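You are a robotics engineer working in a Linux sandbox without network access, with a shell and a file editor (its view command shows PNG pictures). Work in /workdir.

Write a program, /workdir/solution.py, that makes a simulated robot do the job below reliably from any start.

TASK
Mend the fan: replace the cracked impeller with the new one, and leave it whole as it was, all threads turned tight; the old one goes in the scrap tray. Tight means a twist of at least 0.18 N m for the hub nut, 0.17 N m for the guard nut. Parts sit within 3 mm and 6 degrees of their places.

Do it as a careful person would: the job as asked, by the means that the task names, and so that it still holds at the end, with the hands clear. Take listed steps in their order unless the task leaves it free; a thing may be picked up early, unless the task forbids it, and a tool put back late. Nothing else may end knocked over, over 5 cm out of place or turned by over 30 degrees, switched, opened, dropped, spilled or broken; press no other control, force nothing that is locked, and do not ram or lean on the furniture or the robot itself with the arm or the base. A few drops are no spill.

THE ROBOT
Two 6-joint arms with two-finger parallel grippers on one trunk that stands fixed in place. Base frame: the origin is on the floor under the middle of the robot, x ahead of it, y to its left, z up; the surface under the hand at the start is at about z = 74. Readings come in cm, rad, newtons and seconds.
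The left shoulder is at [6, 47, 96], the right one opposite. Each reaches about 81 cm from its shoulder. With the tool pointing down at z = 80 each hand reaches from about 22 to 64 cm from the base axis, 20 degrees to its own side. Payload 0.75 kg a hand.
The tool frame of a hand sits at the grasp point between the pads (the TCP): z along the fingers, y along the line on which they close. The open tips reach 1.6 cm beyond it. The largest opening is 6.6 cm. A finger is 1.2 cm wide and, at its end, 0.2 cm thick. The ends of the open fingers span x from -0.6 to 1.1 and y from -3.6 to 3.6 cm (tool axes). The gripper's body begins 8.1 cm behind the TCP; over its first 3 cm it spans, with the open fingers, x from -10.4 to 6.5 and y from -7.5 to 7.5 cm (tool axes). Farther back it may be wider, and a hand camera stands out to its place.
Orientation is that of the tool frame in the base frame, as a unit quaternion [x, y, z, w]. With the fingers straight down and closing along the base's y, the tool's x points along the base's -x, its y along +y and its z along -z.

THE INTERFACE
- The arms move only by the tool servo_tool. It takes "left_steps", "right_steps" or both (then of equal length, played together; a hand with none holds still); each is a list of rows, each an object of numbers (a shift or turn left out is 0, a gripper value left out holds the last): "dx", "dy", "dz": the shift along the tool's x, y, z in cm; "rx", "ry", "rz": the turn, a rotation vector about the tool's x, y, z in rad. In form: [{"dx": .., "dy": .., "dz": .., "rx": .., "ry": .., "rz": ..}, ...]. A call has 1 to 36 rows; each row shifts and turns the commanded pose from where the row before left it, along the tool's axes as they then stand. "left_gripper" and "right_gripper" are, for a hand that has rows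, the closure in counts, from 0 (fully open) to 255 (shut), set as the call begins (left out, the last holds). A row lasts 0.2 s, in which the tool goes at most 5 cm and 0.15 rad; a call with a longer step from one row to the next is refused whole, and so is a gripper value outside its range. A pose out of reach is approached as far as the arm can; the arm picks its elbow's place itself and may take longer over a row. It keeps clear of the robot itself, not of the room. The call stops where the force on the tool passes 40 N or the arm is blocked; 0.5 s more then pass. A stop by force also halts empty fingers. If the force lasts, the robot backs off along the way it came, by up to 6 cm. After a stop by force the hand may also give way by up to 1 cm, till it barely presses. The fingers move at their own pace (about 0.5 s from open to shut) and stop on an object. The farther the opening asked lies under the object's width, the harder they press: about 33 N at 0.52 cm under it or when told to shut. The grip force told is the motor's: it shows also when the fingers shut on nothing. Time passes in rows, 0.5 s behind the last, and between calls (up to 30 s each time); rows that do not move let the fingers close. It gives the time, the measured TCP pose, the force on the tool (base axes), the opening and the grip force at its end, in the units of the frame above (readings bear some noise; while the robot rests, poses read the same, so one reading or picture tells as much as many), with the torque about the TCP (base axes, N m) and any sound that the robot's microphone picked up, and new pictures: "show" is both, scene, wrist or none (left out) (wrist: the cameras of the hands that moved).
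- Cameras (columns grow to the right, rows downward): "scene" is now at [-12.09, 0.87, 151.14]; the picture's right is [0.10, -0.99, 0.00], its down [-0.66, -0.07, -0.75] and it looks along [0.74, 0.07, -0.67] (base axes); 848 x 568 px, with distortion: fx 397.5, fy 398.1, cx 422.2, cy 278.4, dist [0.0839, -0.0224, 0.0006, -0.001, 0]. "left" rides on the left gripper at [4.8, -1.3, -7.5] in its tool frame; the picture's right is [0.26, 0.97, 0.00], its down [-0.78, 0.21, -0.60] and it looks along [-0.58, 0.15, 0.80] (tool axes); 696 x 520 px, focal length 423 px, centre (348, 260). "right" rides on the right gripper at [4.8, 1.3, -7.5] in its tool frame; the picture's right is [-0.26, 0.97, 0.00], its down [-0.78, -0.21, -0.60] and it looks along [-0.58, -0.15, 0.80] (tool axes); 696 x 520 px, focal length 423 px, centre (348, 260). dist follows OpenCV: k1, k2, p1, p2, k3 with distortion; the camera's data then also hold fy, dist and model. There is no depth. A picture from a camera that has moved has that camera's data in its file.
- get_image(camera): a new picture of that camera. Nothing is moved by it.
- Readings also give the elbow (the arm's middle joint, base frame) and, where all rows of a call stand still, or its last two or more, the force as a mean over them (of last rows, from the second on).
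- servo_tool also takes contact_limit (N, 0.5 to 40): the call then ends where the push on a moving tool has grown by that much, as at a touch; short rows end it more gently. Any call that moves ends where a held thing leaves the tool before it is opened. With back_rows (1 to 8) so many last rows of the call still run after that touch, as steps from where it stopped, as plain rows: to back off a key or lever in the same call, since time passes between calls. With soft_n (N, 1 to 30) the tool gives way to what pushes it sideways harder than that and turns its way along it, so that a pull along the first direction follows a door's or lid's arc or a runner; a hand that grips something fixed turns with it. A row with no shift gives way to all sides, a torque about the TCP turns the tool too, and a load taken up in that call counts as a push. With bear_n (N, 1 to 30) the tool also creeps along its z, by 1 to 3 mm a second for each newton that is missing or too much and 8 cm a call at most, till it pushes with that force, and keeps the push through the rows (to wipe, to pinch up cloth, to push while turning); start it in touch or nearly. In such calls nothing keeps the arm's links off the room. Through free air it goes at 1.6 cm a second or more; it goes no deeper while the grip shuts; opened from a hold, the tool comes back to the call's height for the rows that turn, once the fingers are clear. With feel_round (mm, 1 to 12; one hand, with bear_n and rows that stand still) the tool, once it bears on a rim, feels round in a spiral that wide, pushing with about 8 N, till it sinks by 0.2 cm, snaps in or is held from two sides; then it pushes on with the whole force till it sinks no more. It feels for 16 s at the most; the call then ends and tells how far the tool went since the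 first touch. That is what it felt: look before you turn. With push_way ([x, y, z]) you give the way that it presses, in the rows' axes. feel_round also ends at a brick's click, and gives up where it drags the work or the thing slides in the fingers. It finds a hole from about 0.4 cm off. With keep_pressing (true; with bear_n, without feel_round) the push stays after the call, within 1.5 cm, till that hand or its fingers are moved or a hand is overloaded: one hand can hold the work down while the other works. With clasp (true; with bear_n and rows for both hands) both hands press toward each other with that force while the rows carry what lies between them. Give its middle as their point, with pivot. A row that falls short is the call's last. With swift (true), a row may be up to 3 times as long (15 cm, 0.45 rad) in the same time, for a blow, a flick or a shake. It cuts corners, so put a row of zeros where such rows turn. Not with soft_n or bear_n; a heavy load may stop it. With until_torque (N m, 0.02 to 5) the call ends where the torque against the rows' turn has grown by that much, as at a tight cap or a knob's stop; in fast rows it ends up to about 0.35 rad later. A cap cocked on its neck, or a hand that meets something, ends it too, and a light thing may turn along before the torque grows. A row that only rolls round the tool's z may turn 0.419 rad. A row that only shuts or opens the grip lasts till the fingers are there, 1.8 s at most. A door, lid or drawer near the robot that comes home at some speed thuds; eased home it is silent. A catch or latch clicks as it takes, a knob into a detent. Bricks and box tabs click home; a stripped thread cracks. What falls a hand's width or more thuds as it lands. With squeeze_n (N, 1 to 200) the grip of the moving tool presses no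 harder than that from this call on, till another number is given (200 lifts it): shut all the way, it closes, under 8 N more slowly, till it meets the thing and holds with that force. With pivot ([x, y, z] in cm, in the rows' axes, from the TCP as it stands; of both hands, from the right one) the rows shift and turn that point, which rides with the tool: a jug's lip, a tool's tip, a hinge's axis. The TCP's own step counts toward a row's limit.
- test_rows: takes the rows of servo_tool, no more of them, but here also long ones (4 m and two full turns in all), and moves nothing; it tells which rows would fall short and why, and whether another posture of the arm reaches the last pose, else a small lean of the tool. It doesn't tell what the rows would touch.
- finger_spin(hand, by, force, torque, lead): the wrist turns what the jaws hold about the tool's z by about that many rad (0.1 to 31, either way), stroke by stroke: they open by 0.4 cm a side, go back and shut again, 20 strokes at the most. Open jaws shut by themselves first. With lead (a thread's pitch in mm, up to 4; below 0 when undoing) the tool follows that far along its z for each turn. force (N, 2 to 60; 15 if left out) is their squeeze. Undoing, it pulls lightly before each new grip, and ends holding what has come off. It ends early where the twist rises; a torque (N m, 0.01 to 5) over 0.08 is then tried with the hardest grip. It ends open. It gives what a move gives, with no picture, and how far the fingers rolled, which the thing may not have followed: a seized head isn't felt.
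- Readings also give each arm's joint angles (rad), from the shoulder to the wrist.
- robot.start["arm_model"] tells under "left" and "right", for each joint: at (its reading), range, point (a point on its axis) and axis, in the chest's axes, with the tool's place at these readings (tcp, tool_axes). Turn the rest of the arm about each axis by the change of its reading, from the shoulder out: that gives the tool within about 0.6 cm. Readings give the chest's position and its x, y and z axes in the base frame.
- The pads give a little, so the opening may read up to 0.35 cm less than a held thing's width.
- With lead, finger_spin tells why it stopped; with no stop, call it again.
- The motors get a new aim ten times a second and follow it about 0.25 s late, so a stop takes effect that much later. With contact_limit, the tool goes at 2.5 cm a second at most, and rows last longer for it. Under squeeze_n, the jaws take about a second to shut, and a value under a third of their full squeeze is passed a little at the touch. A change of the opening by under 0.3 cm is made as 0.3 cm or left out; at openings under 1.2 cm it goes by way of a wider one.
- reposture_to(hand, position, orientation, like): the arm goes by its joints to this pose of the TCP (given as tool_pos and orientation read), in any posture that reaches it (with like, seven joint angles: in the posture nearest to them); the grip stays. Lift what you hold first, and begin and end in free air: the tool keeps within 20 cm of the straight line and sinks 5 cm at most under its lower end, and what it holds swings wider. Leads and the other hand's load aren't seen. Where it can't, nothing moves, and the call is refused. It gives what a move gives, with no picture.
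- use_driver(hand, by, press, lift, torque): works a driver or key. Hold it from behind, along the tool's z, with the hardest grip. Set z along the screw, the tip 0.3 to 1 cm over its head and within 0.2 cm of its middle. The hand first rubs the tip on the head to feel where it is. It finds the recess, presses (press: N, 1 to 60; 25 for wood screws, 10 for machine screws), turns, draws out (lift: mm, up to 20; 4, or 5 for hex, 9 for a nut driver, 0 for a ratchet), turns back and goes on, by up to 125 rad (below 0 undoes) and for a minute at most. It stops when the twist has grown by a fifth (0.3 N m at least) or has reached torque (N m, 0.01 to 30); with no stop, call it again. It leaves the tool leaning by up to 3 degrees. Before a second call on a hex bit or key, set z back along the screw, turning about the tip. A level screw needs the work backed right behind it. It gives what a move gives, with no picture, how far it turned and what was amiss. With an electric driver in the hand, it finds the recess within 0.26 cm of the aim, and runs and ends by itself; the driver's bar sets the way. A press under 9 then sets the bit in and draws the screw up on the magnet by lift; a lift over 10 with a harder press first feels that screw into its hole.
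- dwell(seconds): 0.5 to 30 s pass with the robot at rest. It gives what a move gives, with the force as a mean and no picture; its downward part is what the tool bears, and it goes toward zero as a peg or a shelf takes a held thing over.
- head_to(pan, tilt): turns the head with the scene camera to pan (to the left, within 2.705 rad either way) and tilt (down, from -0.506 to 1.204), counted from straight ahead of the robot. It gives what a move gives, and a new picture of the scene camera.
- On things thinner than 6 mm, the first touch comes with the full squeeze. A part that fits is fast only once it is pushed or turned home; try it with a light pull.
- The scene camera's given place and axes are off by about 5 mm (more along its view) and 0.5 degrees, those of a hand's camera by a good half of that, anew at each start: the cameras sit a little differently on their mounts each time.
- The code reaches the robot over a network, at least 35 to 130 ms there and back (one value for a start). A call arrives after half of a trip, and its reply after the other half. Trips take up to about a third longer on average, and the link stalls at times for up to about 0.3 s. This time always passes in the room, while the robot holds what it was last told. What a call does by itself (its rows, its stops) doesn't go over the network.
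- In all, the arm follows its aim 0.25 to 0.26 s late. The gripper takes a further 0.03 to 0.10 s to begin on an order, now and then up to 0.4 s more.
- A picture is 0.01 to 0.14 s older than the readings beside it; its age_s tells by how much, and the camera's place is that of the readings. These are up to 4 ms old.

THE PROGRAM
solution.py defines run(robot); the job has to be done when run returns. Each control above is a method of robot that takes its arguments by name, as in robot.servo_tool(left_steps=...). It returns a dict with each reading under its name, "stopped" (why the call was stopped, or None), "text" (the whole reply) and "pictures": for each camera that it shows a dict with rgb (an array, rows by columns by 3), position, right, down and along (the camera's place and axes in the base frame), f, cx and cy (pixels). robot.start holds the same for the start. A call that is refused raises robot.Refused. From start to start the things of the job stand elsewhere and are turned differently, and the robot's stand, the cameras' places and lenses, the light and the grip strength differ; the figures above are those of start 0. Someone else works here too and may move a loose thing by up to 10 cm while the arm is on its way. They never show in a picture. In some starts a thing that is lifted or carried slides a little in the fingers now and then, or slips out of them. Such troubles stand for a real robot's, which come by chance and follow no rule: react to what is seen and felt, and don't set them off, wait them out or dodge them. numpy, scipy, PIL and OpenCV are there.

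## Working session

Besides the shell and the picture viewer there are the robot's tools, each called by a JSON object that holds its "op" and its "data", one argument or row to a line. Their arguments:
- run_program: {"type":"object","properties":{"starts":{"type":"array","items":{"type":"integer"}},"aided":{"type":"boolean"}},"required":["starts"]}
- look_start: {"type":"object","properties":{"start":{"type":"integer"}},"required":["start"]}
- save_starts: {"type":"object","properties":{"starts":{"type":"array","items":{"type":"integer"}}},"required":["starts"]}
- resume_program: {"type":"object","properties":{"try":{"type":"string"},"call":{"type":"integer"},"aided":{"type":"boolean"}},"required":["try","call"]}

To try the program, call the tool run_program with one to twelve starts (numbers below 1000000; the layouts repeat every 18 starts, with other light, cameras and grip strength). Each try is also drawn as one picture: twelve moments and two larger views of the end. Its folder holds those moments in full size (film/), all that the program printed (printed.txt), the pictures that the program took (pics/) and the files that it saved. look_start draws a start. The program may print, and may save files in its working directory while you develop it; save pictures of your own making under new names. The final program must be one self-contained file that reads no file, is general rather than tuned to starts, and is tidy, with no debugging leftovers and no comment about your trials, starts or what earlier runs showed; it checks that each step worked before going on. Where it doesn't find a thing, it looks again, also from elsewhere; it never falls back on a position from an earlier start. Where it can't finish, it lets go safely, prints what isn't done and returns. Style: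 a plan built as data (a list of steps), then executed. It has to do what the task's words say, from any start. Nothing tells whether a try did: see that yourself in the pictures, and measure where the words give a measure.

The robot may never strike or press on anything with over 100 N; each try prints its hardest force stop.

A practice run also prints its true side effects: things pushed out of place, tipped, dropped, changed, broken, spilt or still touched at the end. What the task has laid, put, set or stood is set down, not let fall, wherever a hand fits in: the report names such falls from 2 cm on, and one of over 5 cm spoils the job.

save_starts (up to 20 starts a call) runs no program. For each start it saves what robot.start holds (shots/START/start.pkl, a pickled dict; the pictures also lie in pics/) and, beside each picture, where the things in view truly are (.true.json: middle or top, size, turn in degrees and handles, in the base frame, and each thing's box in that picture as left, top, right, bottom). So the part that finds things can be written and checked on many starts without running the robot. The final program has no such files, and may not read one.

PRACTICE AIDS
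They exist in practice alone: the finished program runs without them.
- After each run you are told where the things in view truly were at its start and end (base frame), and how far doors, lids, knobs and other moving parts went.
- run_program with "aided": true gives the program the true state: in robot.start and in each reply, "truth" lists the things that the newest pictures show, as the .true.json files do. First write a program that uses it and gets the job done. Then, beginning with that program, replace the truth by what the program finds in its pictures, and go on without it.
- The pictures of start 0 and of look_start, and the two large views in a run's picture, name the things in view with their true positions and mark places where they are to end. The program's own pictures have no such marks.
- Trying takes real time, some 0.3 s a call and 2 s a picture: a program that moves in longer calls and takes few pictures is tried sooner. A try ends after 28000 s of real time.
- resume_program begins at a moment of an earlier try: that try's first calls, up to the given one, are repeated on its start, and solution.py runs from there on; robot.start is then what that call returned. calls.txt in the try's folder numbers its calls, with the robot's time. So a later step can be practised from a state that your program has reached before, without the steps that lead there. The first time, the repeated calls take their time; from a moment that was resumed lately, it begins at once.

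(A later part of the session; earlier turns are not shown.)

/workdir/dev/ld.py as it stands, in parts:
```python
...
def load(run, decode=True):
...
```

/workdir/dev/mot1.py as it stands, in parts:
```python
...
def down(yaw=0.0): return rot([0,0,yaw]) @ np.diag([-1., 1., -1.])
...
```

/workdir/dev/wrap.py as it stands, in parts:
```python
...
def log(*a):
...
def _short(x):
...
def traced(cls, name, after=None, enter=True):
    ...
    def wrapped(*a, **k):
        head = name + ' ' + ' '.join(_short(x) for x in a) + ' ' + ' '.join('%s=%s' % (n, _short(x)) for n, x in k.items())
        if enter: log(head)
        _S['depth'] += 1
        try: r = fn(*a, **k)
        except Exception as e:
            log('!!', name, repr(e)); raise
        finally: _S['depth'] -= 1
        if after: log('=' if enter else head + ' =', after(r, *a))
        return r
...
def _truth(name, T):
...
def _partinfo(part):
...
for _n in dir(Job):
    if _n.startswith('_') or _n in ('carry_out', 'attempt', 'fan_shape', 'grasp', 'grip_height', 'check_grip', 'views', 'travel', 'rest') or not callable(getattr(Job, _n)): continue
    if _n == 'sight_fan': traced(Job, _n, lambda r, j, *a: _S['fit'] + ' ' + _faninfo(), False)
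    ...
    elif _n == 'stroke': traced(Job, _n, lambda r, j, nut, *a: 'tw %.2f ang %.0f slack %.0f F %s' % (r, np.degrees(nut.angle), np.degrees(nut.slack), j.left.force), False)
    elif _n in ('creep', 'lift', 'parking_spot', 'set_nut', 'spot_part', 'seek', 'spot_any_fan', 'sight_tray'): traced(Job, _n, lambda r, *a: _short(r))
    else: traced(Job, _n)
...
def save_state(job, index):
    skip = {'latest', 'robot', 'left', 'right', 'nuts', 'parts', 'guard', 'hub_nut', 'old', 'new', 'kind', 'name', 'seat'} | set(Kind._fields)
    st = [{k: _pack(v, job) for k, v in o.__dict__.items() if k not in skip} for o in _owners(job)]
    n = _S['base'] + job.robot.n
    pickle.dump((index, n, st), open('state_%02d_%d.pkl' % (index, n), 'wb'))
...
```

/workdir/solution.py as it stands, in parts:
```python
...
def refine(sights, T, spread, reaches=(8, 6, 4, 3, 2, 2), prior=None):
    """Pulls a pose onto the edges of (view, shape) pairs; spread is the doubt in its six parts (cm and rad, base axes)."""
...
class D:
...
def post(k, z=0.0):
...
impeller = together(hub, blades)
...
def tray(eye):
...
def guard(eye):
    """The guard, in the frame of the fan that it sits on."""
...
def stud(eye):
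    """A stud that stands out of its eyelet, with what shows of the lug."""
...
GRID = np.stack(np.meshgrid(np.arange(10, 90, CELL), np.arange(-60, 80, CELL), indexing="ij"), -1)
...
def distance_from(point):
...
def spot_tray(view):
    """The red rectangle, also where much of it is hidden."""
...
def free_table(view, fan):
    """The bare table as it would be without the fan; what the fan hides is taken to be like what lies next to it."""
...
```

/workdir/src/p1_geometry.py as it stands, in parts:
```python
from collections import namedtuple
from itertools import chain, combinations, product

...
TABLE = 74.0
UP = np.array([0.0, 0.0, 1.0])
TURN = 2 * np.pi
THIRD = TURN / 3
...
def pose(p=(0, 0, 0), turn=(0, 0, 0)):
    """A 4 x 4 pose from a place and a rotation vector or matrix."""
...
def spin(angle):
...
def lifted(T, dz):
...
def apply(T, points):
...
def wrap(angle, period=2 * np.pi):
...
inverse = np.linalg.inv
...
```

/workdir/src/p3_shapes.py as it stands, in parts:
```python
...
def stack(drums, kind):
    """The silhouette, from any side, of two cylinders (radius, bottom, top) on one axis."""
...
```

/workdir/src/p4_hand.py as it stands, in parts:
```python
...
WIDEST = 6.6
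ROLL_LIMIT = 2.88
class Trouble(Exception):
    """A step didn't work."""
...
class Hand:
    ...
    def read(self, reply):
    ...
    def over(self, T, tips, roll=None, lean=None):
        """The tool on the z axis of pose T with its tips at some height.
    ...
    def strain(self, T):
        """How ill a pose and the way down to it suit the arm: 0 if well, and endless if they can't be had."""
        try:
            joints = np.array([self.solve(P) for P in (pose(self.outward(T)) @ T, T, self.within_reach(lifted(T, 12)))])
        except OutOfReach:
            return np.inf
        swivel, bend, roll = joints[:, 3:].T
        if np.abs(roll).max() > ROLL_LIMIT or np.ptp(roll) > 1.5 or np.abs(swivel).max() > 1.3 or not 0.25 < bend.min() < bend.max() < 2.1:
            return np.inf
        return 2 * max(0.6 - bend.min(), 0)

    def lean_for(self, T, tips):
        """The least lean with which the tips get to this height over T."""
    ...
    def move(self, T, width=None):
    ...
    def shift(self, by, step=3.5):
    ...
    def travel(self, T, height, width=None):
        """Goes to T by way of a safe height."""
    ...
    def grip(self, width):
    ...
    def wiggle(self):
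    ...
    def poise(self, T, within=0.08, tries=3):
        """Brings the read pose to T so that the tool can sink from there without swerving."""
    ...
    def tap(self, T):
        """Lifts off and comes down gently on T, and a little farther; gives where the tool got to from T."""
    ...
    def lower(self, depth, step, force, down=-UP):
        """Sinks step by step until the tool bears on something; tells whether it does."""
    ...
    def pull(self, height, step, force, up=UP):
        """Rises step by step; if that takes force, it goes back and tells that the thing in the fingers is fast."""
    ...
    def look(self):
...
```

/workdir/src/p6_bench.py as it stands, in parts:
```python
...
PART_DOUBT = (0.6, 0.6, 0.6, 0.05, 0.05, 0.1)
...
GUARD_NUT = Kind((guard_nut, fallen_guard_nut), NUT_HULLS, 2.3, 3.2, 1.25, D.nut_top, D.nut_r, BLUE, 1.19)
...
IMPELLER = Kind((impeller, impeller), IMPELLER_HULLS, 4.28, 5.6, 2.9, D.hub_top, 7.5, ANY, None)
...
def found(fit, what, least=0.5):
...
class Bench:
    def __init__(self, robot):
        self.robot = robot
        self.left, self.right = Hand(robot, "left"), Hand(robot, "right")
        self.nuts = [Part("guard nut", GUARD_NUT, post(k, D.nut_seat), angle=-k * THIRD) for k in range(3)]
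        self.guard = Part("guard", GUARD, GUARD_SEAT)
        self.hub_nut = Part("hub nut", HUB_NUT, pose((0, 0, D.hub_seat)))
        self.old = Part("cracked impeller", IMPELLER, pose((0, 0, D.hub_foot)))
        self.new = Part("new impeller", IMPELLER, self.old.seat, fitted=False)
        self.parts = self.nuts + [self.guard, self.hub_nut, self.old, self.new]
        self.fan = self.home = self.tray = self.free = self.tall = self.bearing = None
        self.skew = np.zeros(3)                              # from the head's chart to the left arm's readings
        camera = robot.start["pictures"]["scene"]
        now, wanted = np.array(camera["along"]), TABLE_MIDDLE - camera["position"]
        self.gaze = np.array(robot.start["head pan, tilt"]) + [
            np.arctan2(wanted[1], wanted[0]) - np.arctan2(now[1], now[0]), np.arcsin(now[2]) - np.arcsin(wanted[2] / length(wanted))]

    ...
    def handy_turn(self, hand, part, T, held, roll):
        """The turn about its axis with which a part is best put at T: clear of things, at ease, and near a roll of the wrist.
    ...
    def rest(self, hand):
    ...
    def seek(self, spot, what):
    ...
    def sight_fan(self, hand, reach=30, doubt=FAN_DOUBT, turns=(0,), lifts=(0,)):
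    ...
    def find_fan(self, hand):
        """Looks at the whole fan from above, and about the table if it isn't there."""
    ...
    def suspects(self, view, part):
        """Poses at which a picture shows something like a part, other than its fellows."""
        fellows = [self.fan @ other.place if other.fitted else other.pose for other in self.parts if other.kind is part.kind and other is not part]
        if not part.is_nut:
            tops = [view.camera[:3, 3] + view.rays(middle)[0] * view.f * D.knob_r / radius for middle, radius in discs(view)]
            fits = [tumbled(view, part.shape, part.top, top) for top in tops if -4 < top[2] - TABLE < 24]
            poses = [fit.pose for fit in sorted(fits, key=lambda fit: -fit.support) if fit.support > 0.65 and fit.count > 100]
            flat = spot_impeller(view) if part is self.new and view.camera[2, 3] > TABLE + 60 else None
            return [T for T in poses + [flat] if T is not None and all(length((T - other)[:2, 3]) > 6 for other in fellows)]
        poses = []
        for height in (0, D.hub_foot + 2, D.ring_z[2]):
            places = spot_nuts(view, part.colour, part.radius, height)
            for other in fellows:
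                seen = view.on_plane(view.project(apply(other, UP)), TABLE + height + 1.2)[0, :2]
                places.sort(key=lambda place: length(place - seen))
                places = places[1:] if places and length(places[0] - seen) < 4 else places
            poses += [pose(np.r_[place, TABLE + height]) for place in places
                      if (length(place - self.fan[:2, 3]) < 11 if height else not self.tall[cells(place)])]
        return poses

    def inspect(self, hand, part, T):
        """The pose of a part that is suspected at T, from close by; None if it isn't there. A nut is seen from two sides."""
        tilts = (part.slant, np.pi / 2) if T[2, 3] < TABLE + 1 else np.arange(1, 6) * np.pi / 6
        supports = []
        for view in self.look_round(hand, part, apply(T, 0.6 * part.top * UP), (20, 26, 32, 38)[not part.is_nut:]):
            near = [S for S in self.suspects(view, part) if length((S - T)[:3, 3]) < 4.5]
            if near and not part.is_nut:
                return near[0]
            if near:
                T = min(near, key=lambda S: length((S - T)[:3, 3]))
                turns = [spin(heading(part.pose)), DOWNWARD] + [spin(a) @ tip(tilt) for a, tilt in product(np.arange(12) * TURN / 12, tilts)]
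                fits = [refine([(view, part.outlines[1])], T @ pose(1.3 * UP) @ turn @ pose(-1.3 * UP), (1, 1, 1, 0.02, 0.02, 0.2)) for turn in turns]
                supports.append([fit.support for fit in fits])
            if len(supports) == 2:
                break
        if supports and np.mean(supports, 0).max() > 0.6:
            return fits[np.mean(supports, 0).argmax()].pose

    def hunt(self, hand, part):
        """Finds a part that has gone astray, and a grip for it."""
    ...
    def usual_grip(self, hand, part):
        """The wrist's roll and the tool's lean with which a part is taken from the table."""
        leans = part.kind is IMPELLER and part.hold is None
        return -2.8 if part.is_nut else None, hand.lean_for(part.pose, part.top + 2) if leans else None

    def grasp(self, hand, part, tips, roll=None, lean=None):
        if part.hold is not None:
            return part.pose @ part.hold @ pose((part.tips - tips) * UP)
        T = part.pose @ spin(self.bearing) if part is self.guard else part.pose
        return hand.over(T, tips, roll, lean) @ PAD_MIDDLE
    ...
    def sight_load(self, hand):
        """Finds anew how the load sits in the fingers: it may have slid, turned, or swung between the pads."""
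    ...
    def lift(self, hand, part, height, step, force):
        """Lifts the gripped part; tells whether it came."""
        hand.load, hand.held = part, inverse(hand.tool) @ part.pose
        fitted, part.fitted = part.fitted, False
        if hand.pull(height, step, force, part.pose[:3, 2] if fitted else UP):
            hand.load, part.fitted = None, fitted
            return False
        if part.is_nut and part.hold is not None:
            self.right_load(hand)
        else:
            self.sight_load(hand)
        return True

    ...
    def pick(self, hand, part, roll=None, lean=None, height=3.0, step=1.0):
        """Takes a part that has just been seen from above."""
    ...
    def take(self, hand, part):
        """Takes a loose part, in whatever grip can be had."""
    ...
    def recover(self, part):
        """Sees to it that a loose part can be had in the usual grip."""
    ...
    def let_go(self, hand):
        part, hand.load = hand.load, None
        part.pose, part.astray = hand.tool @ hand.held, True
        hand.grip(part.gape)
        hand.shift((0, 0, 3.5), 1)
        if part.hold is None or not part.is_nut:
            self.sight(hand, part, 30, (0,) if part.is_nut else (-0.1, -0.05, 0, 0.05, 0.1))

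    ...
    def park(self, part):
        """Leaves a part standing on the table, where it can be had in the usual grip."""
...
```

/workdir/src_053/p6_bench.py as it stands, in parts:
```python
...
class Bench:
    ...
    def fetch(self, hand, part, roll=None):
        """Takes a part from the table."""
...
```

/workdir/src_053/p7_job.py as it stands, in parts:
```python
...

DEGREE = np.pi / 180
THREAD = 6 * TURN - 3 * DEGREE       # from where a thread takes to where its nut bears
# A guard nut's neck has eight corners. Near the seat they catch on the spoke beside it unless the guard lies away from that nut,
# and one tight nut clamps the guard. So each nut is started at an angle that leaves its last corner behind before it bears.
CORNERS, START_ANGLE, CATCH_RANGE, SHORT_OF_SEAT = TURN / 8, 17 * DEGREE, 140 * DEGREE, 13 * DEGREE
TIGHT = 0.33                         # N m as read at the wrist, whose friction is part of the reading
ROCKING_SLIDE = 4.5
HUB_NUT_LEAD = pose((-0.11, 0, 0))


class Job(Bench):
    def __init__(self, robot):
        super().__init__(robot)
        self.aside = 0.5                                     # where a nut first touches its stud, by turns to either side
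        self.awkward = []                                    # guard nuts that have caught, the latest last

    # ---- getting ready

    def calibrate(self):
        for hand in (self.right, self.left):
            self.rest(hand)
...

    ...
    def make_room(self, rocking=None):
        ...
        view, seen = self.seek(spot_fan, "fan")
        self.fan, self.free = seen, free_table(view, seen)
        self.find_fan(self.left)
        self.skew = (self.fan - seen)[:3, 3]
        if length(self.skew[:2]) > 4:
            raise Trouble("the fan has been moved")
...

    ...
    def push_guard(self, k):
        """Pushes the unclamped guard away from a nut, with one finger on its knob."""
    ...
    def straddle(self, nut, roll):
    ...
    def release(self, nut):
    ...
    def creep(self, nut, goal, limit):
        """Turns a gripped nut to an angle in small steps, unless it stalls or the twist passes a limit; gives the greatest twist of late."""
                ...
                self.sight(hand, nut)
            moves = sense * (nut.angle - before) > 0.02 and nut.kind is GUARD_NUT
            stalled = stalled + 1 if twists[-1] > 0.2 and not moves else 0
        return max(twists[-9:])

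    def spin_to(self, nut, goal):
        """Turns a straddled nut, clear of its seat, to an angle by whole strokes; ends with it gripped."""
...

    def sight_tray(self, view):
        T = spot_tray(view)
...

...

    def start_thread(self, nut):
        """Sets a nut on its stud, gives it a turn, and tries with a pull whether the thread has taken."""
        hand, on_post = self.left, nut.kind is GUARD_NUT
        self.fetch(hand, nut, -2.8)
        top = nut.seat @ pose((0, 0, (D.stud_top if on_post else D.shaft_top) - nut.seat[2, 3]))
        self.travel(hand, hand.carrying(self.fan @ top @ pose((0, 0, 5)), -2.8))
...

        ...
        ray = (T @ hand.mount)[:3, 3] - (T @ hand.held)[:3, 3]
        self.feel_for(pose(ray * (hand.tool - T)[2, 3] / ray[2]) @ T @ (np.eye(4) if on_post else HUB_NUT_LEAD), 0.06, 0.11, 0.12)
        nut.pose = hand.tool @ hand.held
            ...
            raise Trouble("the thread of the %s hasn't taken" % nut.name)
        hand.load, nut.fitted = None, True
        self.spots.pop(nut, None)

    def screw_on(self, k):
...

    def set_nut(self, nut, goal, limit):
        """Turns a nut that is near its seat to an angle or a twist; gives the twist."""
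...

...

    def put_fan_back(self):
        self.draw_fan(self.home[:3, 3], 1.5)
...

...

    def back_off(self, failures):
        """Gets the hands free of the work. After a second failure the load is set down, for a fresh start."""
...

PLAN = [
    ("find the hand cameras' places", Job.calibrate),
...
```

```bash
cd /workdir; cat dev/tl.py dev/tl2.py dev/rec.py; ls runs | tail -15
```

```text
"""tightening log in short"""
import sys,re
for run in sys.argv[1:]:
    print('##',run);on=False;line='';last=''
    for l in open('/workdir/runs/%s/log.txt'%run):
        w=l.split()
        if '==== STEP' in l: on='tighten the guard' in l
        m=re.search(r'stroke\s+guard nut(\d) -5\.\d+ False\s+= tw (\S+) ang (\S+)',l)
        if not on: continue
        if len(w)<3: continue
        if w[2] in('push_guard','caught','===='): print(line,w[2],w[3] if w[2]!='====' else '');line=''
        if w[2]=='set_nut':
            if line: print(line)
            line='  n%s:'%w[4][-1]
        m=re.search(r'tw (\S+) ang (\S+) slack (\S+)',l)
        if m and (float(m[1])>0.125): line+=' %s:%d'%(m[3],round(100*float(m[1])))
        m=re.search(r'ang (\S+) slack (\S+) angerr (\S+)',l)
        if m: last='[sl %s true%%45 %d err %s]'%(m[2],(int(m[1])-int(m[3]))%45,m[3])
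        if w[2]=='=' and len(l)-len(l.lstrip())>=0 and line and not line.endswith(']') and 'release' in prev2: line+=' '+last
        prev2=globals().get('prev','');prev=l
    print(line)
"""twist against slack for each tightening creep"""
import sys,re,numpy as np
for run in sys.argv[1:]:
    cur=None;rows=[];step=0
    for l in open('/workdir/runs/%s/log.txt'%run):
        w=l.split()
        if '==== STEP' in l: step=int(w[4])
        if step not in (16,21) or len(w)<3: continue
        if w[2]=='push_guard': pushed=w[3]
        if w[2]=='creep': cur=[];name=w[3]+w[4];rows.append((name,cur))
        m=re.search(r'stroke.* (\S+) False\s+= tw (\S+) ang (\S+) slack (\S+)',l)
        if m and cur is not None and float(m[1])<0: cur.append((float(m[4]),float(m[2])))
    for name,c in rows:
        c=np.array(c)
        if len(c)<12 : continue
        base=c[c[:,0]>10][2:,1]
        print(run[4:],name,'base %.3f+-%.3f'%(base.mean(),base.std()),' '.join('%d:%d'%(a,100*b+.5) for a,b in c if a<16))
import pickle as _pk, cv2 as _cv, os as _os
class Recorder:
    """Development only: logs every call and reply."""
    def __init__(self, robot):
        self._r, self.start, self.Refused, self.n = robot, robot.start, robot.Refused, 0
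        self.truth=robot.start.get('truth'); self._f = open('rec.pkl', 'wb'); self._put('start', {}, robot.start)
        if len(robot.start.get('pictures') or {})<3:
            self.start=dict(robot.start); self.start['pictures']={c:self.get_image(camera=c)['pictures'][c] for c in ('left','right','scene')}
    def _put(self, name, kw, r):
        r = dict(r)
        if r.get('pictures'):
            r['pictures'] = {c: dict(p, rgb=_cv.imencode('.png', p['rgb'])[1]) for c, p in r['pictures'].items()}
        _pk.dump((name, kw, r), self._f); self._f.flush()
    def note(self, *a):
        _pk.dump(('note', a, {}), self._f); self._f.flush()
    def __getattr__(self, name):
        def call(**kw):
            r = getattr(self._r, name)(**kw); self.n += 1
            self._put(name, kw, r)
            if r.get('pictures'): self.truth=r.get('truth')
            return r
        return call
052_start0
052_start1
052_start10
053_start20
053_start21
053_start22
053_start23
053_start24
053_start25
053_start26
053_start27
053_start29
053_start30
053_start31
053_start32
```

```bash
cd /workdir && python3 dev/tl.py 053_start21 053_start22 053_start24 053_start25 053_start30 | cut -c1-260
```

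```text
## 053_start21
 ==== 
 push_guard 0
  n0: [sl 11 true%45 32 err -1] push_guard 1
  n1: [sl 12 true%45 32 err -0] push_guard 2
  n2: -2:15 -5:14 -9:19 -12:21 -15:29 -16:28 -19:38 [sl -19 true%45 1 err -0]
  n0: -0:15 -3:21 -6:27 -8:37 [sl -6 true%45 14 err 0]
  n1: 2:16 -1:29 -4:48 [sl -3 true%45 18 err -1] caught 1
  n1: 3:14 6:14 [sl 17 true%45 37 err -0] ==== 
  n0: -2:16 1:13 5:13 [sl 11 true%45 32 err -1]
  n2: -12:20 -9:17 -5:16 -2:13 [sl 13 true%45 33 err -0] push_guard 1
  n1: 5:13 1:14 -1:17 -5:19 -8:22 -12:27 -15:26 -18:35 [sl -19 true%45 1 err 0]
  n0: 3:15 -1:19 -4:30 -6:35 [sl -6 true%45 13 err 1]
  n2: -6:21 -9:38 [sl -9 true%45 10 err 1]
## 053_start22
 ==== 
 push_guard 0
  n0: [sl 12 true%45 33 err -1] push_guard 1
  n1: [sl 14 true%45 34 err -0] push_guard 2
  n2: -1:15 -5:14 -8:22 -11:26 -14:27 -18:33 [sl -17 true%45 4 err -1]
  n0: 0:15 -3:13 -7:29 -9:38 [sl -7 true%45 13 err 0]
  n1: 4:13 1:18 -3:34 [sl -2 true%45 19 err -1] caught 1
  n1: 1:17 [sl 19 true%45 38 err 0] ==== 
  n0: -3:14 -0:15 [sl 13 true%45 32 err 1]
  n2: -8:16 -5:20 -2:13 [sl 13 true%45 33 err -0] push_guard 1
  n1: -1:16 -4:19 -7:20 -11:27 -13:29 -17:32 -21:40 [sl -21 true%45 0 err -1]
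  n0: 0:19 -3:31 -6:29 -6:37 [sl -4 true%45 16 err -0]
  n2: 3:13 0:13 -3:14 -6:22 -10:47 [sl -10 true%45 10 err 0]
## 053_start24
 ==== 
 push_guard 0
  n0: [sl 14 true%45 34 err -0] push_guard 1
  n1: [sl 13 true%45 33 err 0] push_guard 2
  n2: 31:18 -1:18 -5:17 -8:22 -11:27 -13:44 [sl -11 true%45 8 err 1]
  n0: 3:14 -1:22 -3:36 [sl -2 true%45 18 err -0] caught 0
  n0: 2:16 [sl 16 true%45 36 err -0] ==== 
  n2: -8:19 -5:19 3:16 6:14 [sl 10 true%45 32 err -2] push_guard 0
  n0: 2:13 -5:20 -8:21 -12:29 -14:30 -16:35 [sl -16 true%45 4 err 0]
  n1: -3:21 -6:27 -7:45 [sl -6 true%45 13 err 1]
  n2: -2:18 -5:32 -7:58 [sl -7 true%45 14 err -1]
## 053_start25
 ==== 
 push_guard 0
  n0: [sl 13 true%45 33 err -0] push_guard 1
  n1: [sl 13 true%45 34 err -1] push_guard 2
  n2: 2:14 -1:14 -5:15 -9:20 -12:26 -13:31 -16:34 [sl -16 true%45 4 err -0]
  n0: 0:16 -3:16 -7:29 -8:30 -10:36 [sl -8 true%45 12 err 0]
  n1: 4:13 1:22 -2:32 -4:41 [sl -2 true%45 18 err 0] caught 1
  n1: 0:16 19:13 [sl 19 true%45 40 err -1] ==== 
  n0: -4:16 -1:18 6:13 [sl 13 true%45 33 err -0]
  n2: -8:19 -5:14 [sl 11 true%45 33 err -2] push_guard 1
  n1: -3:16 -6:20 -9:23 -12:31 -14:33 [sl -16 true%45 5 err -1]
  n0: 4:15 0:21 -3:28 -5:36 [sl -3 true%45 18 err -1] caught 0
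  n0: 0:14 17:13 [sl 16 true%45 37 err -1] ==== 
  n1: -7:19 -3:15 -0:16 [sl 13 true%45 33 err 0] push_guard 0
  n0: 1:20 -2:25 -5:36 [sl -4 true%45 16 err 0] caught 0
  n0: -1:15 3:14 [sl 16 true%45 36 err -0] ==== 
 push_guard 0
  n0: 4:13 1:16 -3:17 -6:23 -9:28 -12:29 -15:38 [sl -15 true%45 5 err -0]
  n2: ==== 
  n0: -9:26 [sl 13 true%45 34 err -1] push_guard 0
  n0: 0:16 -3:20 -6:25 -9:30 -12:33 [sl -12 true%45 7 err 1]
  n2: -1:15 -4:28 -7:52 [sl -6 true%45 13 err 1]
  n1: 0:17 -3:16 -6:27 -10:36 [sl -8 true%45 11 err 0]
## 053_start30
 ==== 
 push_guard 0
  n0: [sl 13 true%45 33 err -0] push_guard 1
  n1: [sl 13 true%45 33 err 0] push_guard 2
  n2: -2:14 -4:20 -8:25 -10:26 -12:32 -15:36 [sl -16 true%45 4 err -0]
  n0: 7:13 0:15 -3:19 -6:31 -9:41 [sl -7 true%45 13 err -0]
  n1: 3:14 -0:22 -3:27 -3:33 [sl -2 true%45 18 err 0] caught 1
  n1: 5:14 [sl 18 true%45 38 err 0] ==== 
  n0: -4:15 [sl 12 true%45 33 err -1]
  n2: -9:22 -5:18 [sl 13 true%45 33 err -0] push_guard 1
  n1: 2:13 -1:14 -4:17 -7:21 -10:33 [sl -11 true%45 10 err -1]
  n0: -1:22 -4:36 [sl -3 true%45 17 err 0] caught 0
  n0: 17:13 [sl 16 true%45 37 err -1] ==== 
  n1: -7:18 -4:17 6:13 [sl 13 true%45 33 err 0] push_guard 0
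  n0: 1:13 -2:17 -6:19 -9:25 -12:33 [sl -11 true%45 8 err 1]
  n2: -1:13 -4:27 -6:37 [sl -7 true%45 14 err -1]
  n1: 0:13 -3:18 -7:20 -10:26 -12:30 -12:41 [sl -10 true%45 10 err -0]
```

```bash
cd /workdir && python3 - <<'EOF'
import re
def sub(path, old, new, count=1):
    s = open(path).read()
    assert s.count(old) >= 1, (path, old[:60])
    open(path, 'w').write(s.replace(old, new, count))
def between(path, a, b, new):
    s = open(path).read(); i = s.index(a); j = s.index(b, i)
    open(path, 'w').write(s[:i] + new + s[j:])
P4, P6, P7 = 'src/p4_hand.py', 'src/p6_bench.py', 'src/p7_job.py'
sub(P4, "or not 0.25 < bend.min() < bend.max() < 2.1:", "or bend.min() < 0.25 or bend.max() > 2.1:")
sub(P6, """        hand.load, hand.held = part, inverse(hand.tool) @ part.pose
        fitted, part.fitted = part.fitted, False
        if hand.pull(height, step, force, part.pose[:3, 2] if fitted else UP):
            hand.load, part.fitted = None, fitted
""", """        hand.load, hand.held = part, inverse(hand.tool) @ part.pose
        fitted, part.fitted, part.astray = part.fitted, False, False
        if hand.pull(height, step, force, part.pose[:3, 2] if fitted else UP):
            hand.load, part.fitted, part.astray = None, fitted, not fitted
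""")
sub(P6, """        leans = part.kind is IMPELLER and part.hold is None
        return -2.8 if part.is_nut else None, hand.lean_for(part.pose, part.top + 2) if leans else None
""", """        leans = part.kind is IMPELLER and part.hold is None
        return -2.8 if part.is_nut else None, hand.lean_for(part.pose, part.top + (7 if part.fitted else 2)) if leans else None

    def coming_hold(self, hand, part):
        \"\"\"The pose that a part will have in the tool's frame, once it is taken.\"\"\"
        return inverse(self.grasp(hand, part, part.tips, *self.usual_grip(hand, part))) @ part.pose
""")
sub(P6, '"""The wrist\'s roll and the tool\'s lean with which a part is taken from the table."""', '"""The wrist\'s roll and the tool\'s lean with which an upright part is taken."""')
sub(P6, "part.pose, part.astray = hand.tool @ hand.held, True\n        hand.grip(part.gape)", "part.pose, part.astray = hand.tool @ hand.held, not part.fitted\n        hand.grip(part.gape)")
sub(P6, """        if not part.is_nut:
            self.sight_load(hand)
        hand.move(""", """        if not part.is_nut:
            with suppress(Trouble):
                self.sight_load(hand)
        hand.move(""")
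sub('src/p1_geometry.py', "from itertools", "from contextlib import suppress\nfrom itertools")
sub(P6, """            if near and not part.is_nut:
                return near[0]
""", """            if near and not part.is_nut:
                fits = [refine([(view, part.shape)], near[0] @ spin(turn), PART_DOUBT) for turn in np.arange(12) * THIRD / 12]
                return max(fits, key=lambda fit: fit.support).pose
""")
sub(P6, "self.fan = self.home = self.tray = self.free = self.tall = self.bearing = None", "self.fan = self.tray = self.free = self.tall = self.bearing = None")

between(P7, "DEGREE = np.pi", "    # ---- getting ready", '''DEGREE = np.pi / 180
THREAD = 6 * TURN - 3 * DEGREE       # from where a thread takes to where its nut bears
# A guard nut's neck has eight corners. Near the seat they catch on the spoke beside it unless the guard lies away from that nut,
# and one tight nut clamps the guard. So each nut is started at an angle that leaves its last corner behind before it bears.
CORNERS, START_ANGLE, CATCH_RANGE, SHORT_OF_SEAT = TURN / 8, 25 * DEGREE, 140 * DEGREE, 10 * DEGREE
TIGHT = 0.31                         # N m as read at the wrist, whose friction is part of the reading
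ROCKING_SLIDE = 4.5                  # how far the fan slides when its guard is rocked
HUB_BORE = pose((-0.11, 0, 0))       # where the held hub nut's bore lies from the middle of its outline
LEANING_ROLL = 2.7                   # the wrist's roll at which a leaning hand has its camera on top
TRIES = 6


class Job(Bench):
    def __init__(self, robot):
        super().__init__(robot)
        self.home = self.charted_tray = None
        self.aside = 0.5                                     # where a nut first touches its stud, by turns to either side

''')
sub(P7, """        self.fan, self.free = seen, free_table(view, seen)
""", """        self.fan, self.free = seen, free_table(view, seen)
        self.tall = (ndimage.binary_opening(~self.free, iterations=3) & (GRID[..., 0] > 50)
                     & (distance_from(self.new.pose[:3, 3]) > 12) & (distance_from(self.tray[:3, 3]) > 17))
""")
sub(P7, """            moves = sense * (nut.angle - before) > 0.02 and nut.kind is GUARD_NUT
""", """            nut.easy = nut.angle if twists[-1] < 0.15 else nut.easy
            moves = sense * (nut.angle - before) > 0.02 and nut.kind is GUARD_NUT
""")
between(P7, "    def sight_tray(", "    def start_thread(", '''    def place_in_tray(self, held):
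        T = lifted(self.tray, D.tray_floor)
        return T @ spin(self.handy_turn(self.right, self.old, T, held, LEANING_ROLL)[1])

    def find_tray(self):
        """The head finds the tray; the empty hand then looks at it from the posture in which it will bring the impeller."""
        hand, charted = self.right, self.seek(spot_tray, "scrap tray")[1]
        if hand.load:
            self.tray = pose((charted - self.charted_tray)[:3, 3]) @ self.tray
        else:
            self.tray, held = charted, self.coming_hold(hand, self.old)
            self.travel(hand, lifted(self.place_in_tray(held), 9) @ inverse(held), WIDEST)
            view = hand.look()
            guess = spot_tray(view)
            fit = refine([(view, tray)], charted if guess is None else guess, (1, 1, 1, 0.03, 0.03, 0.1), (16, 12, 8, 4, 3, 2))
            self.tray = found(fit, "scrap tray")
        self.charted_tray = charted

    def take_off_impeller(self):
        hand, part, fan = self.right, self.old, self.fan
        lean = self.usual_grip(hand, part)[1]
        try:
            self.travel(hand, hand.over(fan, 16, lean=lean), part.gape)
            view = self.sight_fan(hand, 90, turns=(-0.1, -0.05, 0, 0.05, 0.1), lifts=(-1, 0, 1))
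            fits = [refine([(view, impeller)], self.fan @ part.seat @ spin(turn), (0.2, 0.2, 0.2, 0.005, 0.005, 0.1))
                    for turn in np.arange(0, TURN / 5, 0.06)]
            part.pose = max(fits, key=lambda fit: fit.support).pose
        finally:
            self.fan = fan                                   # it stays as the left arm reads it
        self.pick(hand, part, lean=lean, height=7.2, step=0.8)

    def scrap_impeller(self):
        hand, part = self.right, self.old
        self.rest(self.left)
        if part.fitted:
            part.pose = self.fan @ part.seat
        elif part.astray:
            self.hunt(hand, part)
        self.find_tray()
        if part.fitted:
            self.take_off_impeller()
        self.take(hand, part)
        T = self.place_in_tray(hand.held)
        self.travel(hand, lifted(T, 7) @ inverse(hand.held))
        self.sight_load(hand)
        hand.poise(lifted(T, 4.6) @ inverse(hand.held), 0.3)
        hand.lower(7.5, 0.3, 6)
        self.sight_load(hand)
        lying = inverse(T) @ hand.tool @ hand.held
        if lying[2, 3] > 1.3 or lying[2, 2] < 0.98:
            raise Trouble("the cracked impeller doesn't get down into the tray")
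        self.let_go(hand)
        part.hold = None

    # ---- putting parts on

    def feel_for(self, T, hole, doubt, bite):
        """Taps about the tool's pose T, where a miss has left the best chance, until the load sinks onto its stud."""
        hand, misses = self.left, [0.0]
        places = np.stack(np.meshgrid(*[np.linspace(-3, 3, 61) * doubt] * 2), -1)
        chance = np.exp(-(places ** 2).sum(2) / 2 / doubt ** 2)
        for _ in range(11):
            aim = places.reshape(-1, 2)[ndimage.gaussian_filter(chance, 8 * hole / doubt).argmax()]
            reached = aim + hand.tap(pose(np.r_[aim, 0]) @ T)[:2]
            if hand.force[2] < 3.5:
                hand.lower(bite + 0.3, max(0.1, bite / 5), 3, T[:3, :3] @ hand.held[:3, :3] @ -UP)
            height = (hand.tool - T)[2, 3]
            if height < max(np.median(misses), 0) - bite:
                return
            misses.append(height)
            chance *= 1 - 0.9 / (1 + (np.linalg.norm(places - reached, axis=2) / hole) ** 6)
        raise Trouble("the %s doesn't find its place" % hand.load.name)

    def push_home(self, part):
        """Lowers the load along its studs or shaft, and lets go once it is seen to lie on its seat."""
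        hand, seat = self.left, self.fan @ part.seat
        holes = np.array([post(k)[:3, 3] for k in range(3)]) * (part is self.guard)
        for _ in range(4):
            hand.lower(6, 0.3, 4, -seat[:3, 2])
            self.sight_load(hand)
            lying = inverse(seat) @ hand.tool @ hand.held
            if np.linalg.norm((apply(lying, holes) - holes)[:, :2], axis=1).max() > 0.6:
                break
            if lying[2, 3] < 0.35 and lying[2, 2] > np.cos(0.045):
                part.fitted = True
                return self.let_go(hand)
            hand.wiggle()
        raise Trouble("the %s doesn't go home" % part.name)

    def bring(self, part, top, gap, doubt):
        """Holds a part with a gap over the top of its studs or shaft; gives the tool's pose for the first tap.

        The part will hide the fan, so the empty hand first looks at that from the same posture.
        """
        hand = self.left

        def goals(held):
            turn = 0 if part is self.guard else self.handy_turn(hand, part, self.fan @ part.seat, held, LEANING_ROLL)[1]
            return lambda height, held: self.fan @ pose((0, 0, top + height), (0, 0, turn)) @ inverse(held)

        self.rest(self.right)
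        self.recover(part)
        if hand.load is not part:
            held = self.coming_hold(hand, part)
            goal = goals(held)
            self.travel(hand, goal(3.5, held), part.gape)
            self.sight_fan(hand, 60, turns=(-0.05, 0, 0.05))
            hand.poise(goal(gap, held), 0.2)
            self.sight_fan(hand)
            self.take(hand, part)
        goal = goals(hand.held)
        self.travel(hand, goal(4, hand.held))
        self.sight_load(hand)
        hand.poise(goal(gap, hand.held))
        self.sight_load(hand)
        self.sight_fan(hand, 18, doubt)
        return goal(0.25, hand.held)

    def fit_impeller(self):
        if not self.new.fitted:
            self.feel_for(self.bring(self.new, D.shaft_top, 1.2, (0.2, 0.2, 0.1, 0.004, 0.004, 0.02)), 0.12, 0.2, 0.9)
            self.push_home(self.new)

    def fit_guard(self):
        if not self.guard.fitted:
            self.feel_for(self.bring(self.guard, D.stud_top, 0.9, (0.15, 0.15, 0.05, 0.003, 0.003, 0.01)), 0.08, 0.13, 0.8)
            self.push_home(self.guard)

''')
sub(P7, "        self.fetch(hand, nut, -2.8)\n", "        self.recover(nut)\n        self.take(hand, nut)\n")
sub(P7, "HUB_NUT_LEAD), 0.06", "HUB_BORE), 0.06")
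sub(P7, "        hand.load, nut.fitted = None, True\n        self.spots.pop(nut, None)\n", "        hand.load, nut.fitted = None, True\n")
between(P7, "    def set_nut(", "    def put_fan_back(", '''    def set_nut(self, nut, slack, limit=np.inf, tight=0.0):
        """Turns a nut that is near its seat to a slack, unless the twist passes a limit, and on until it is tight; gives the twist."""
        self.straddle(nut, np.sign(slack - nut.slack) * ROLL_LIMIT)
        self.left.grip(0)
        if slack < CATCH_RANGE < nut.slack:
            self.spin_to(nut, nut.snug + CATCH_RANGE)
        twist = self.creep(nut, nut.snug + slack, limit)
        if twist < tight - 0.02:
            twist = self.creep(nut, nut.snug - 2 * TURN, tight)
        self.release(nut)
        return twist

    def tighten_hub_nut(self):
        if self.set_nut(self.hub_nut, -2 * TURN, TIGHT + 0.04) < TIGHT - 0.02:
            raise Trouble("the hub nut doesn't get tight")

    def tighten_guard_nuts(self):
        """Two nuts wait just short of their seats; the most awkward goes home with the guard pushed away from it, and they follow."""
        *followers, leader = sorted(self.nuts, key=lambda nut: nut.awkward)
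        for nut in self.nuts:
            if nut.slack < SHORT_OF_SEAT - 4 * DEGREE:
                self.set_nut(nut, SHORT_OF_SEAT)
        for nut in followers:
            if nut.slack > SHORT_OF_SEAT + 3 * DEGREE:
                self.push_guard(self.nuts.index(nut))
                if self.set_nut(nut, SHORT_OF_SEAT, 0.27) > 0.27:
                    self.caught(nut)
        self.push_guard(self.nuts.index(leader))
        if not self.drive_home(leader, 0.38):
            self.caught(leader)
        for nut in [nut for nut in followers if not self.drive_home(nut, 0.48)]:
            self.caught(nut)

    def drive_home(self, nut, limit):
        """Tells whether the twist came from the seat: there it comes where it is due, or gently, and on a corner at once."""
        twist = self.set_nut(nut, -16 * DEGREE, limit, TIGHT)
        due, gentle = -24 * DEGREE < nut.slack < -10 * DEGREE, nut.easy - nut.angle > 11 * DEGREE and nut.slack < -6 * DEGREE
        if gentle and nut.slack < -24 * DEGREE:
            nut.snug = nut.easy
        return twist > TIGHT - 0.04 and (due or gentle)

    def caught(self, nut):
        nut.awkward = 1 + max(other.awkward for other in self.nuts)
        if nut.slack > SHORT_OF_SEAT - 4 * DEGREE:
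            self.set_nut(nut, nut.slack + 20 * DEGREE)
        raise Trouble("a guard nut caught before it was tight")

''')
between(P7, "    def back_off(", "PLAN = [", '''    def back_off(self, afresh):
        """Gets the hands free of the work and looks at the fan again; for a fresh start the load is set down."""
        for hand in (self.left, self.right):
            if not hand.load and hand.opening < WIDEST - 1.2:
                hand.grip(hand.opening + 0.9)
            if hand.tool[2, 3] < TABLE + 19:
                hand.shift((0, 0, min(6, TABLE + 20 - hand.tool[2, 3])), 1)
        if self.left.load and afresh:
            self.park(self.left.load)
        if self.fan is not None and not self.left.load and not self.right.load:
            self.rest(self.right)
            self.find_fan(self.left)

    def unload(self, hand):
        if hand.load and hand.lower(30, 0.4, 6):
            self.let_go(hand)

    @staticmethod
    def attempt(step, *arguments):
        try:
            step(*arguments)
            return True
        except Exception as trouble:
            print("trouble:", trouble)
            return False

    def carry_out(self, plan):
        for number, (text, step, *arguments) in enumerate(plan):
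            for failures in range(1, TRIES + 1):
                if self.attempt(step, self, *arguments):
                    break
                self.attempt(self.back_off, failures % 3 == 0)
            else:
                for hand in (self.right, self.left):
                    self.attempt(self.unload, hand)
                    self.attempt(self.rest, hand)
                print("not done:", "; ".join(text for text, *_ in plan[number:]))
                return
        print("done: the fan is mended")


''')
W='dev/wrap.py'
sub(W, "'kind', 'name', 'seat'}", "'kind', 'name', 'seat', 'is_nut'}")
sub(W, "'views', 'travel', 'rest')", "'views', 'travel', 'rest', 'loose', 'relief', 'usual_grip', 'coming_hold', 'look_round', 'place_in_tray')")
sub(W, "('creep', 'lift', 'parking_spot', 'set_nut', 'spot_part', 'seek', 'spot_any_fan', 'sight_tray'): traced(Job, _n, lambda r, *a: _short(r))",
 """('creep', 'lift', 'set_nut', 'seek', 'spot_any_fan', 'drive_home'): traced(Job, _n, lambda r, *a: _short(r))
    elif _n in ('parking_spot', 'handy_turn', 'suspects'): traced(Job, _n, lambda r, *a: _short(r), False)
    elif _n == 'inspect': traced(Job, _n, lambda r, j, h, p, T: 'None' if r is None else _short(r) + ' axis %s' % r[:3, 2])
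    elif _n in ('hunt', 'choose_grip'): traced(Job, _n, lambda r, j, h, p: _partinfo(p) + ' axis %s hold %s' % (p.pose[:3, 2], None if p.hold is None else (p.hold[:3, 2], (p.pose @ p.hold)[:3, 2])))
    elif _n == 'find_tray': traced(Job, _n, lambda r, j: _short(j.tray) + str(_truth('tray', j.tray) and _truth('tray', j.tray)['centre']))""")
sub(W, "            log('!!', name, repr(e)); raise", """            if not getattr(e, 'logged', 0): log('!!', name, repr(e), '' if isinstance(e, Trouble) else traceback.format_exc()[-900:])
            e.logged = 1; raise""")
EOF
./mk2.sh && python3 -m pyflakes solution.py 2>/dev/null | head; cat dev/replay.py dev/hv.py; ls runs/053_start30 | tr '\n' ' '
```

```text
"""offline replay of a recorded try from one of its checkpoints, with the code in src/"""
import sys,os,glob,pickle,cv2,numpy as np
sys.path.insert(0,'/workdir/dev')
from pv import stream
from mont import mont
class Diverged(BaseException): pass
def events(run):
    return [(n,nm,kw,r) for n,nm,kw,r in stream(run) if nm!='note']
def decode(r):
    r=dict(r)
    if r.get('pictures'): r['pictures']={c:dict(p,rgb=cv2.imdecode(p['rgb'],1)) for c,p in r['pictures'].items()}
    return r
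class Replay:
    class Refused(Exception): pass
    def __init__(s,E,n,stop=1e9):
        s.E,s.n,s.stop=E,n,stop;s.start=decode(E[0][3]);s.truth=None
        if len(s.start.get('pictures') or {})<3: s.start['pictures']={c:p for e in E[1:4] for c,p in decode(e[3])['pictures'].items()}
    def note(s,*a): pass
    def __getattr__(s,name):
        def call(**kw):
            if s.n+1>=len(s.E) or s.E[s.n+1][1]!=name or s.n>=s.stop: raise Diverged('call %d: %s'%(s.n+1,name))
            s.n+=1;r=decode(s.E[s.n][3])
            if r.get('pictures'): s.truth=r.get('truth')
            return r
        return call
def module(src=None):
    G={'__name__':'sol'}
    text=open(src).read().replace('\nRESUME, STOP = ','\nRESUME, STOP = None, None #') if src else '\n\n'.join(open(f).read() for f in sorted(glob.glob('/workdir/src/p[1-9]*.py')))+'\nRESUME=STOP=None\n'+open('/workdir/dev/wrap.py').read()
    open('/tmp/sol.py','w').write(text);exec(compile(text,'/tmp/sol.py','exec'),G);return G
def restore(G,run,state,E=None,stop=1e9,quiet=True,base=0):
    E=E or events(run);first,n,st=pickle.load(open('/workdir/runs/%s/%s'%(run,state),'rb'))
    S=G['_S'];S['robot']=robot=Replay(E,n-base,stop-base);S['f']=open(os.devnull,'w') if quiet else sys.stdout;S['base']=base;S['depth']=0
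    S['job']=job=G['Job'](robot)
    for o,d in zip(G['_owners'](job),st): o.__dict__.update({k:G['_unpack'](v,job) for k,v in d.items()})
    return job,first
def states(run,step): return sorted((os.path.basename(f) for f in glob.glob('/workdir/runs/%s/state_%02d_*.pkl'%(run,step))),key=lambda f:int(f[9:-4]))
def do(G,job,i):
    t,step,*a=G['PLAN'][i]
    try: getattr(job,step.__name__)(*a)
    except (Diverged,G['Trouble']) as e: return e
def draw(v,items,k=1,g=0.7,crop=None):
    im=cv2.resize((255*(v.rgb[:,:,::-1]/255.)**g).astype(np.uint8),None,fx=k,fy=k,interpolation=cv2.INTER_CUBIC)
    for n,(shape,T) in enumerate(items):
        for u in v.trace(shape,T)[1]: cv2.circle(im,tuple(np.round(((u+.5)*k-.5)*8).astype(int)),7,[(0,255,0),(0,255,255),(255,0,255)][n%3],-1,cv2.LINE_AA,3)
    if crop: im=im[int(crop[0]*k):int(crop[1]*k),int(crop[2]*k):int(crop[3]*k)]
    return im
"""hand views of a run, with the calibrated camera: (n, tag, View, truth)"""
import sys; sys.path.insert(0,'/workdir/dev')
from replay import *
def hand_views(G,run,want=lambda n,tag:True):
    last=None
    for n,nm,kw,r in stream(run):
        if nm=='get_image': last=(n,r)
        if nm=='note' and kw[0]=='pic' and want(last[0],kw[1]):
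            r=decode(last[1]);side,p=next(iter(r['pictures'].items()))
            v=G['View'](p,kw[2]);G['mask_fingers'](v,kw[3],kw[4]);v.side=side;v.tool=kw[3]
            yield last[0],kw[1],v,{t['name']+('' if 'guard nut' not in t['name'] else str(i)):t for i,t in enumerate(r.get('truth') or [])}
calls.txt film film.png log.txt pics printed.txt rec.pkl solution.py state_00_0.pkl state_01_10.pkl state_02_11.pkl state_03_50.pkl state_04_90.pkl state_05_133.pkl state_06_169.pkl state_07_202.pkl state_08_225.pkl state_09_273.pkl state_10_325.pkl state_11_374.pkl state_12_413.pkl state_13_475.pkl state_14_521.pkl state_15_574.pkl state_16_638.pkl state_17_675.pkl state_18_719.pkl state_19_779.pkl state_20_840.pkl state_21_1116.pkl state_21_1247.pkl state_21_902.pkl state_22_1349.pkl state_23_1371.pkl 
```

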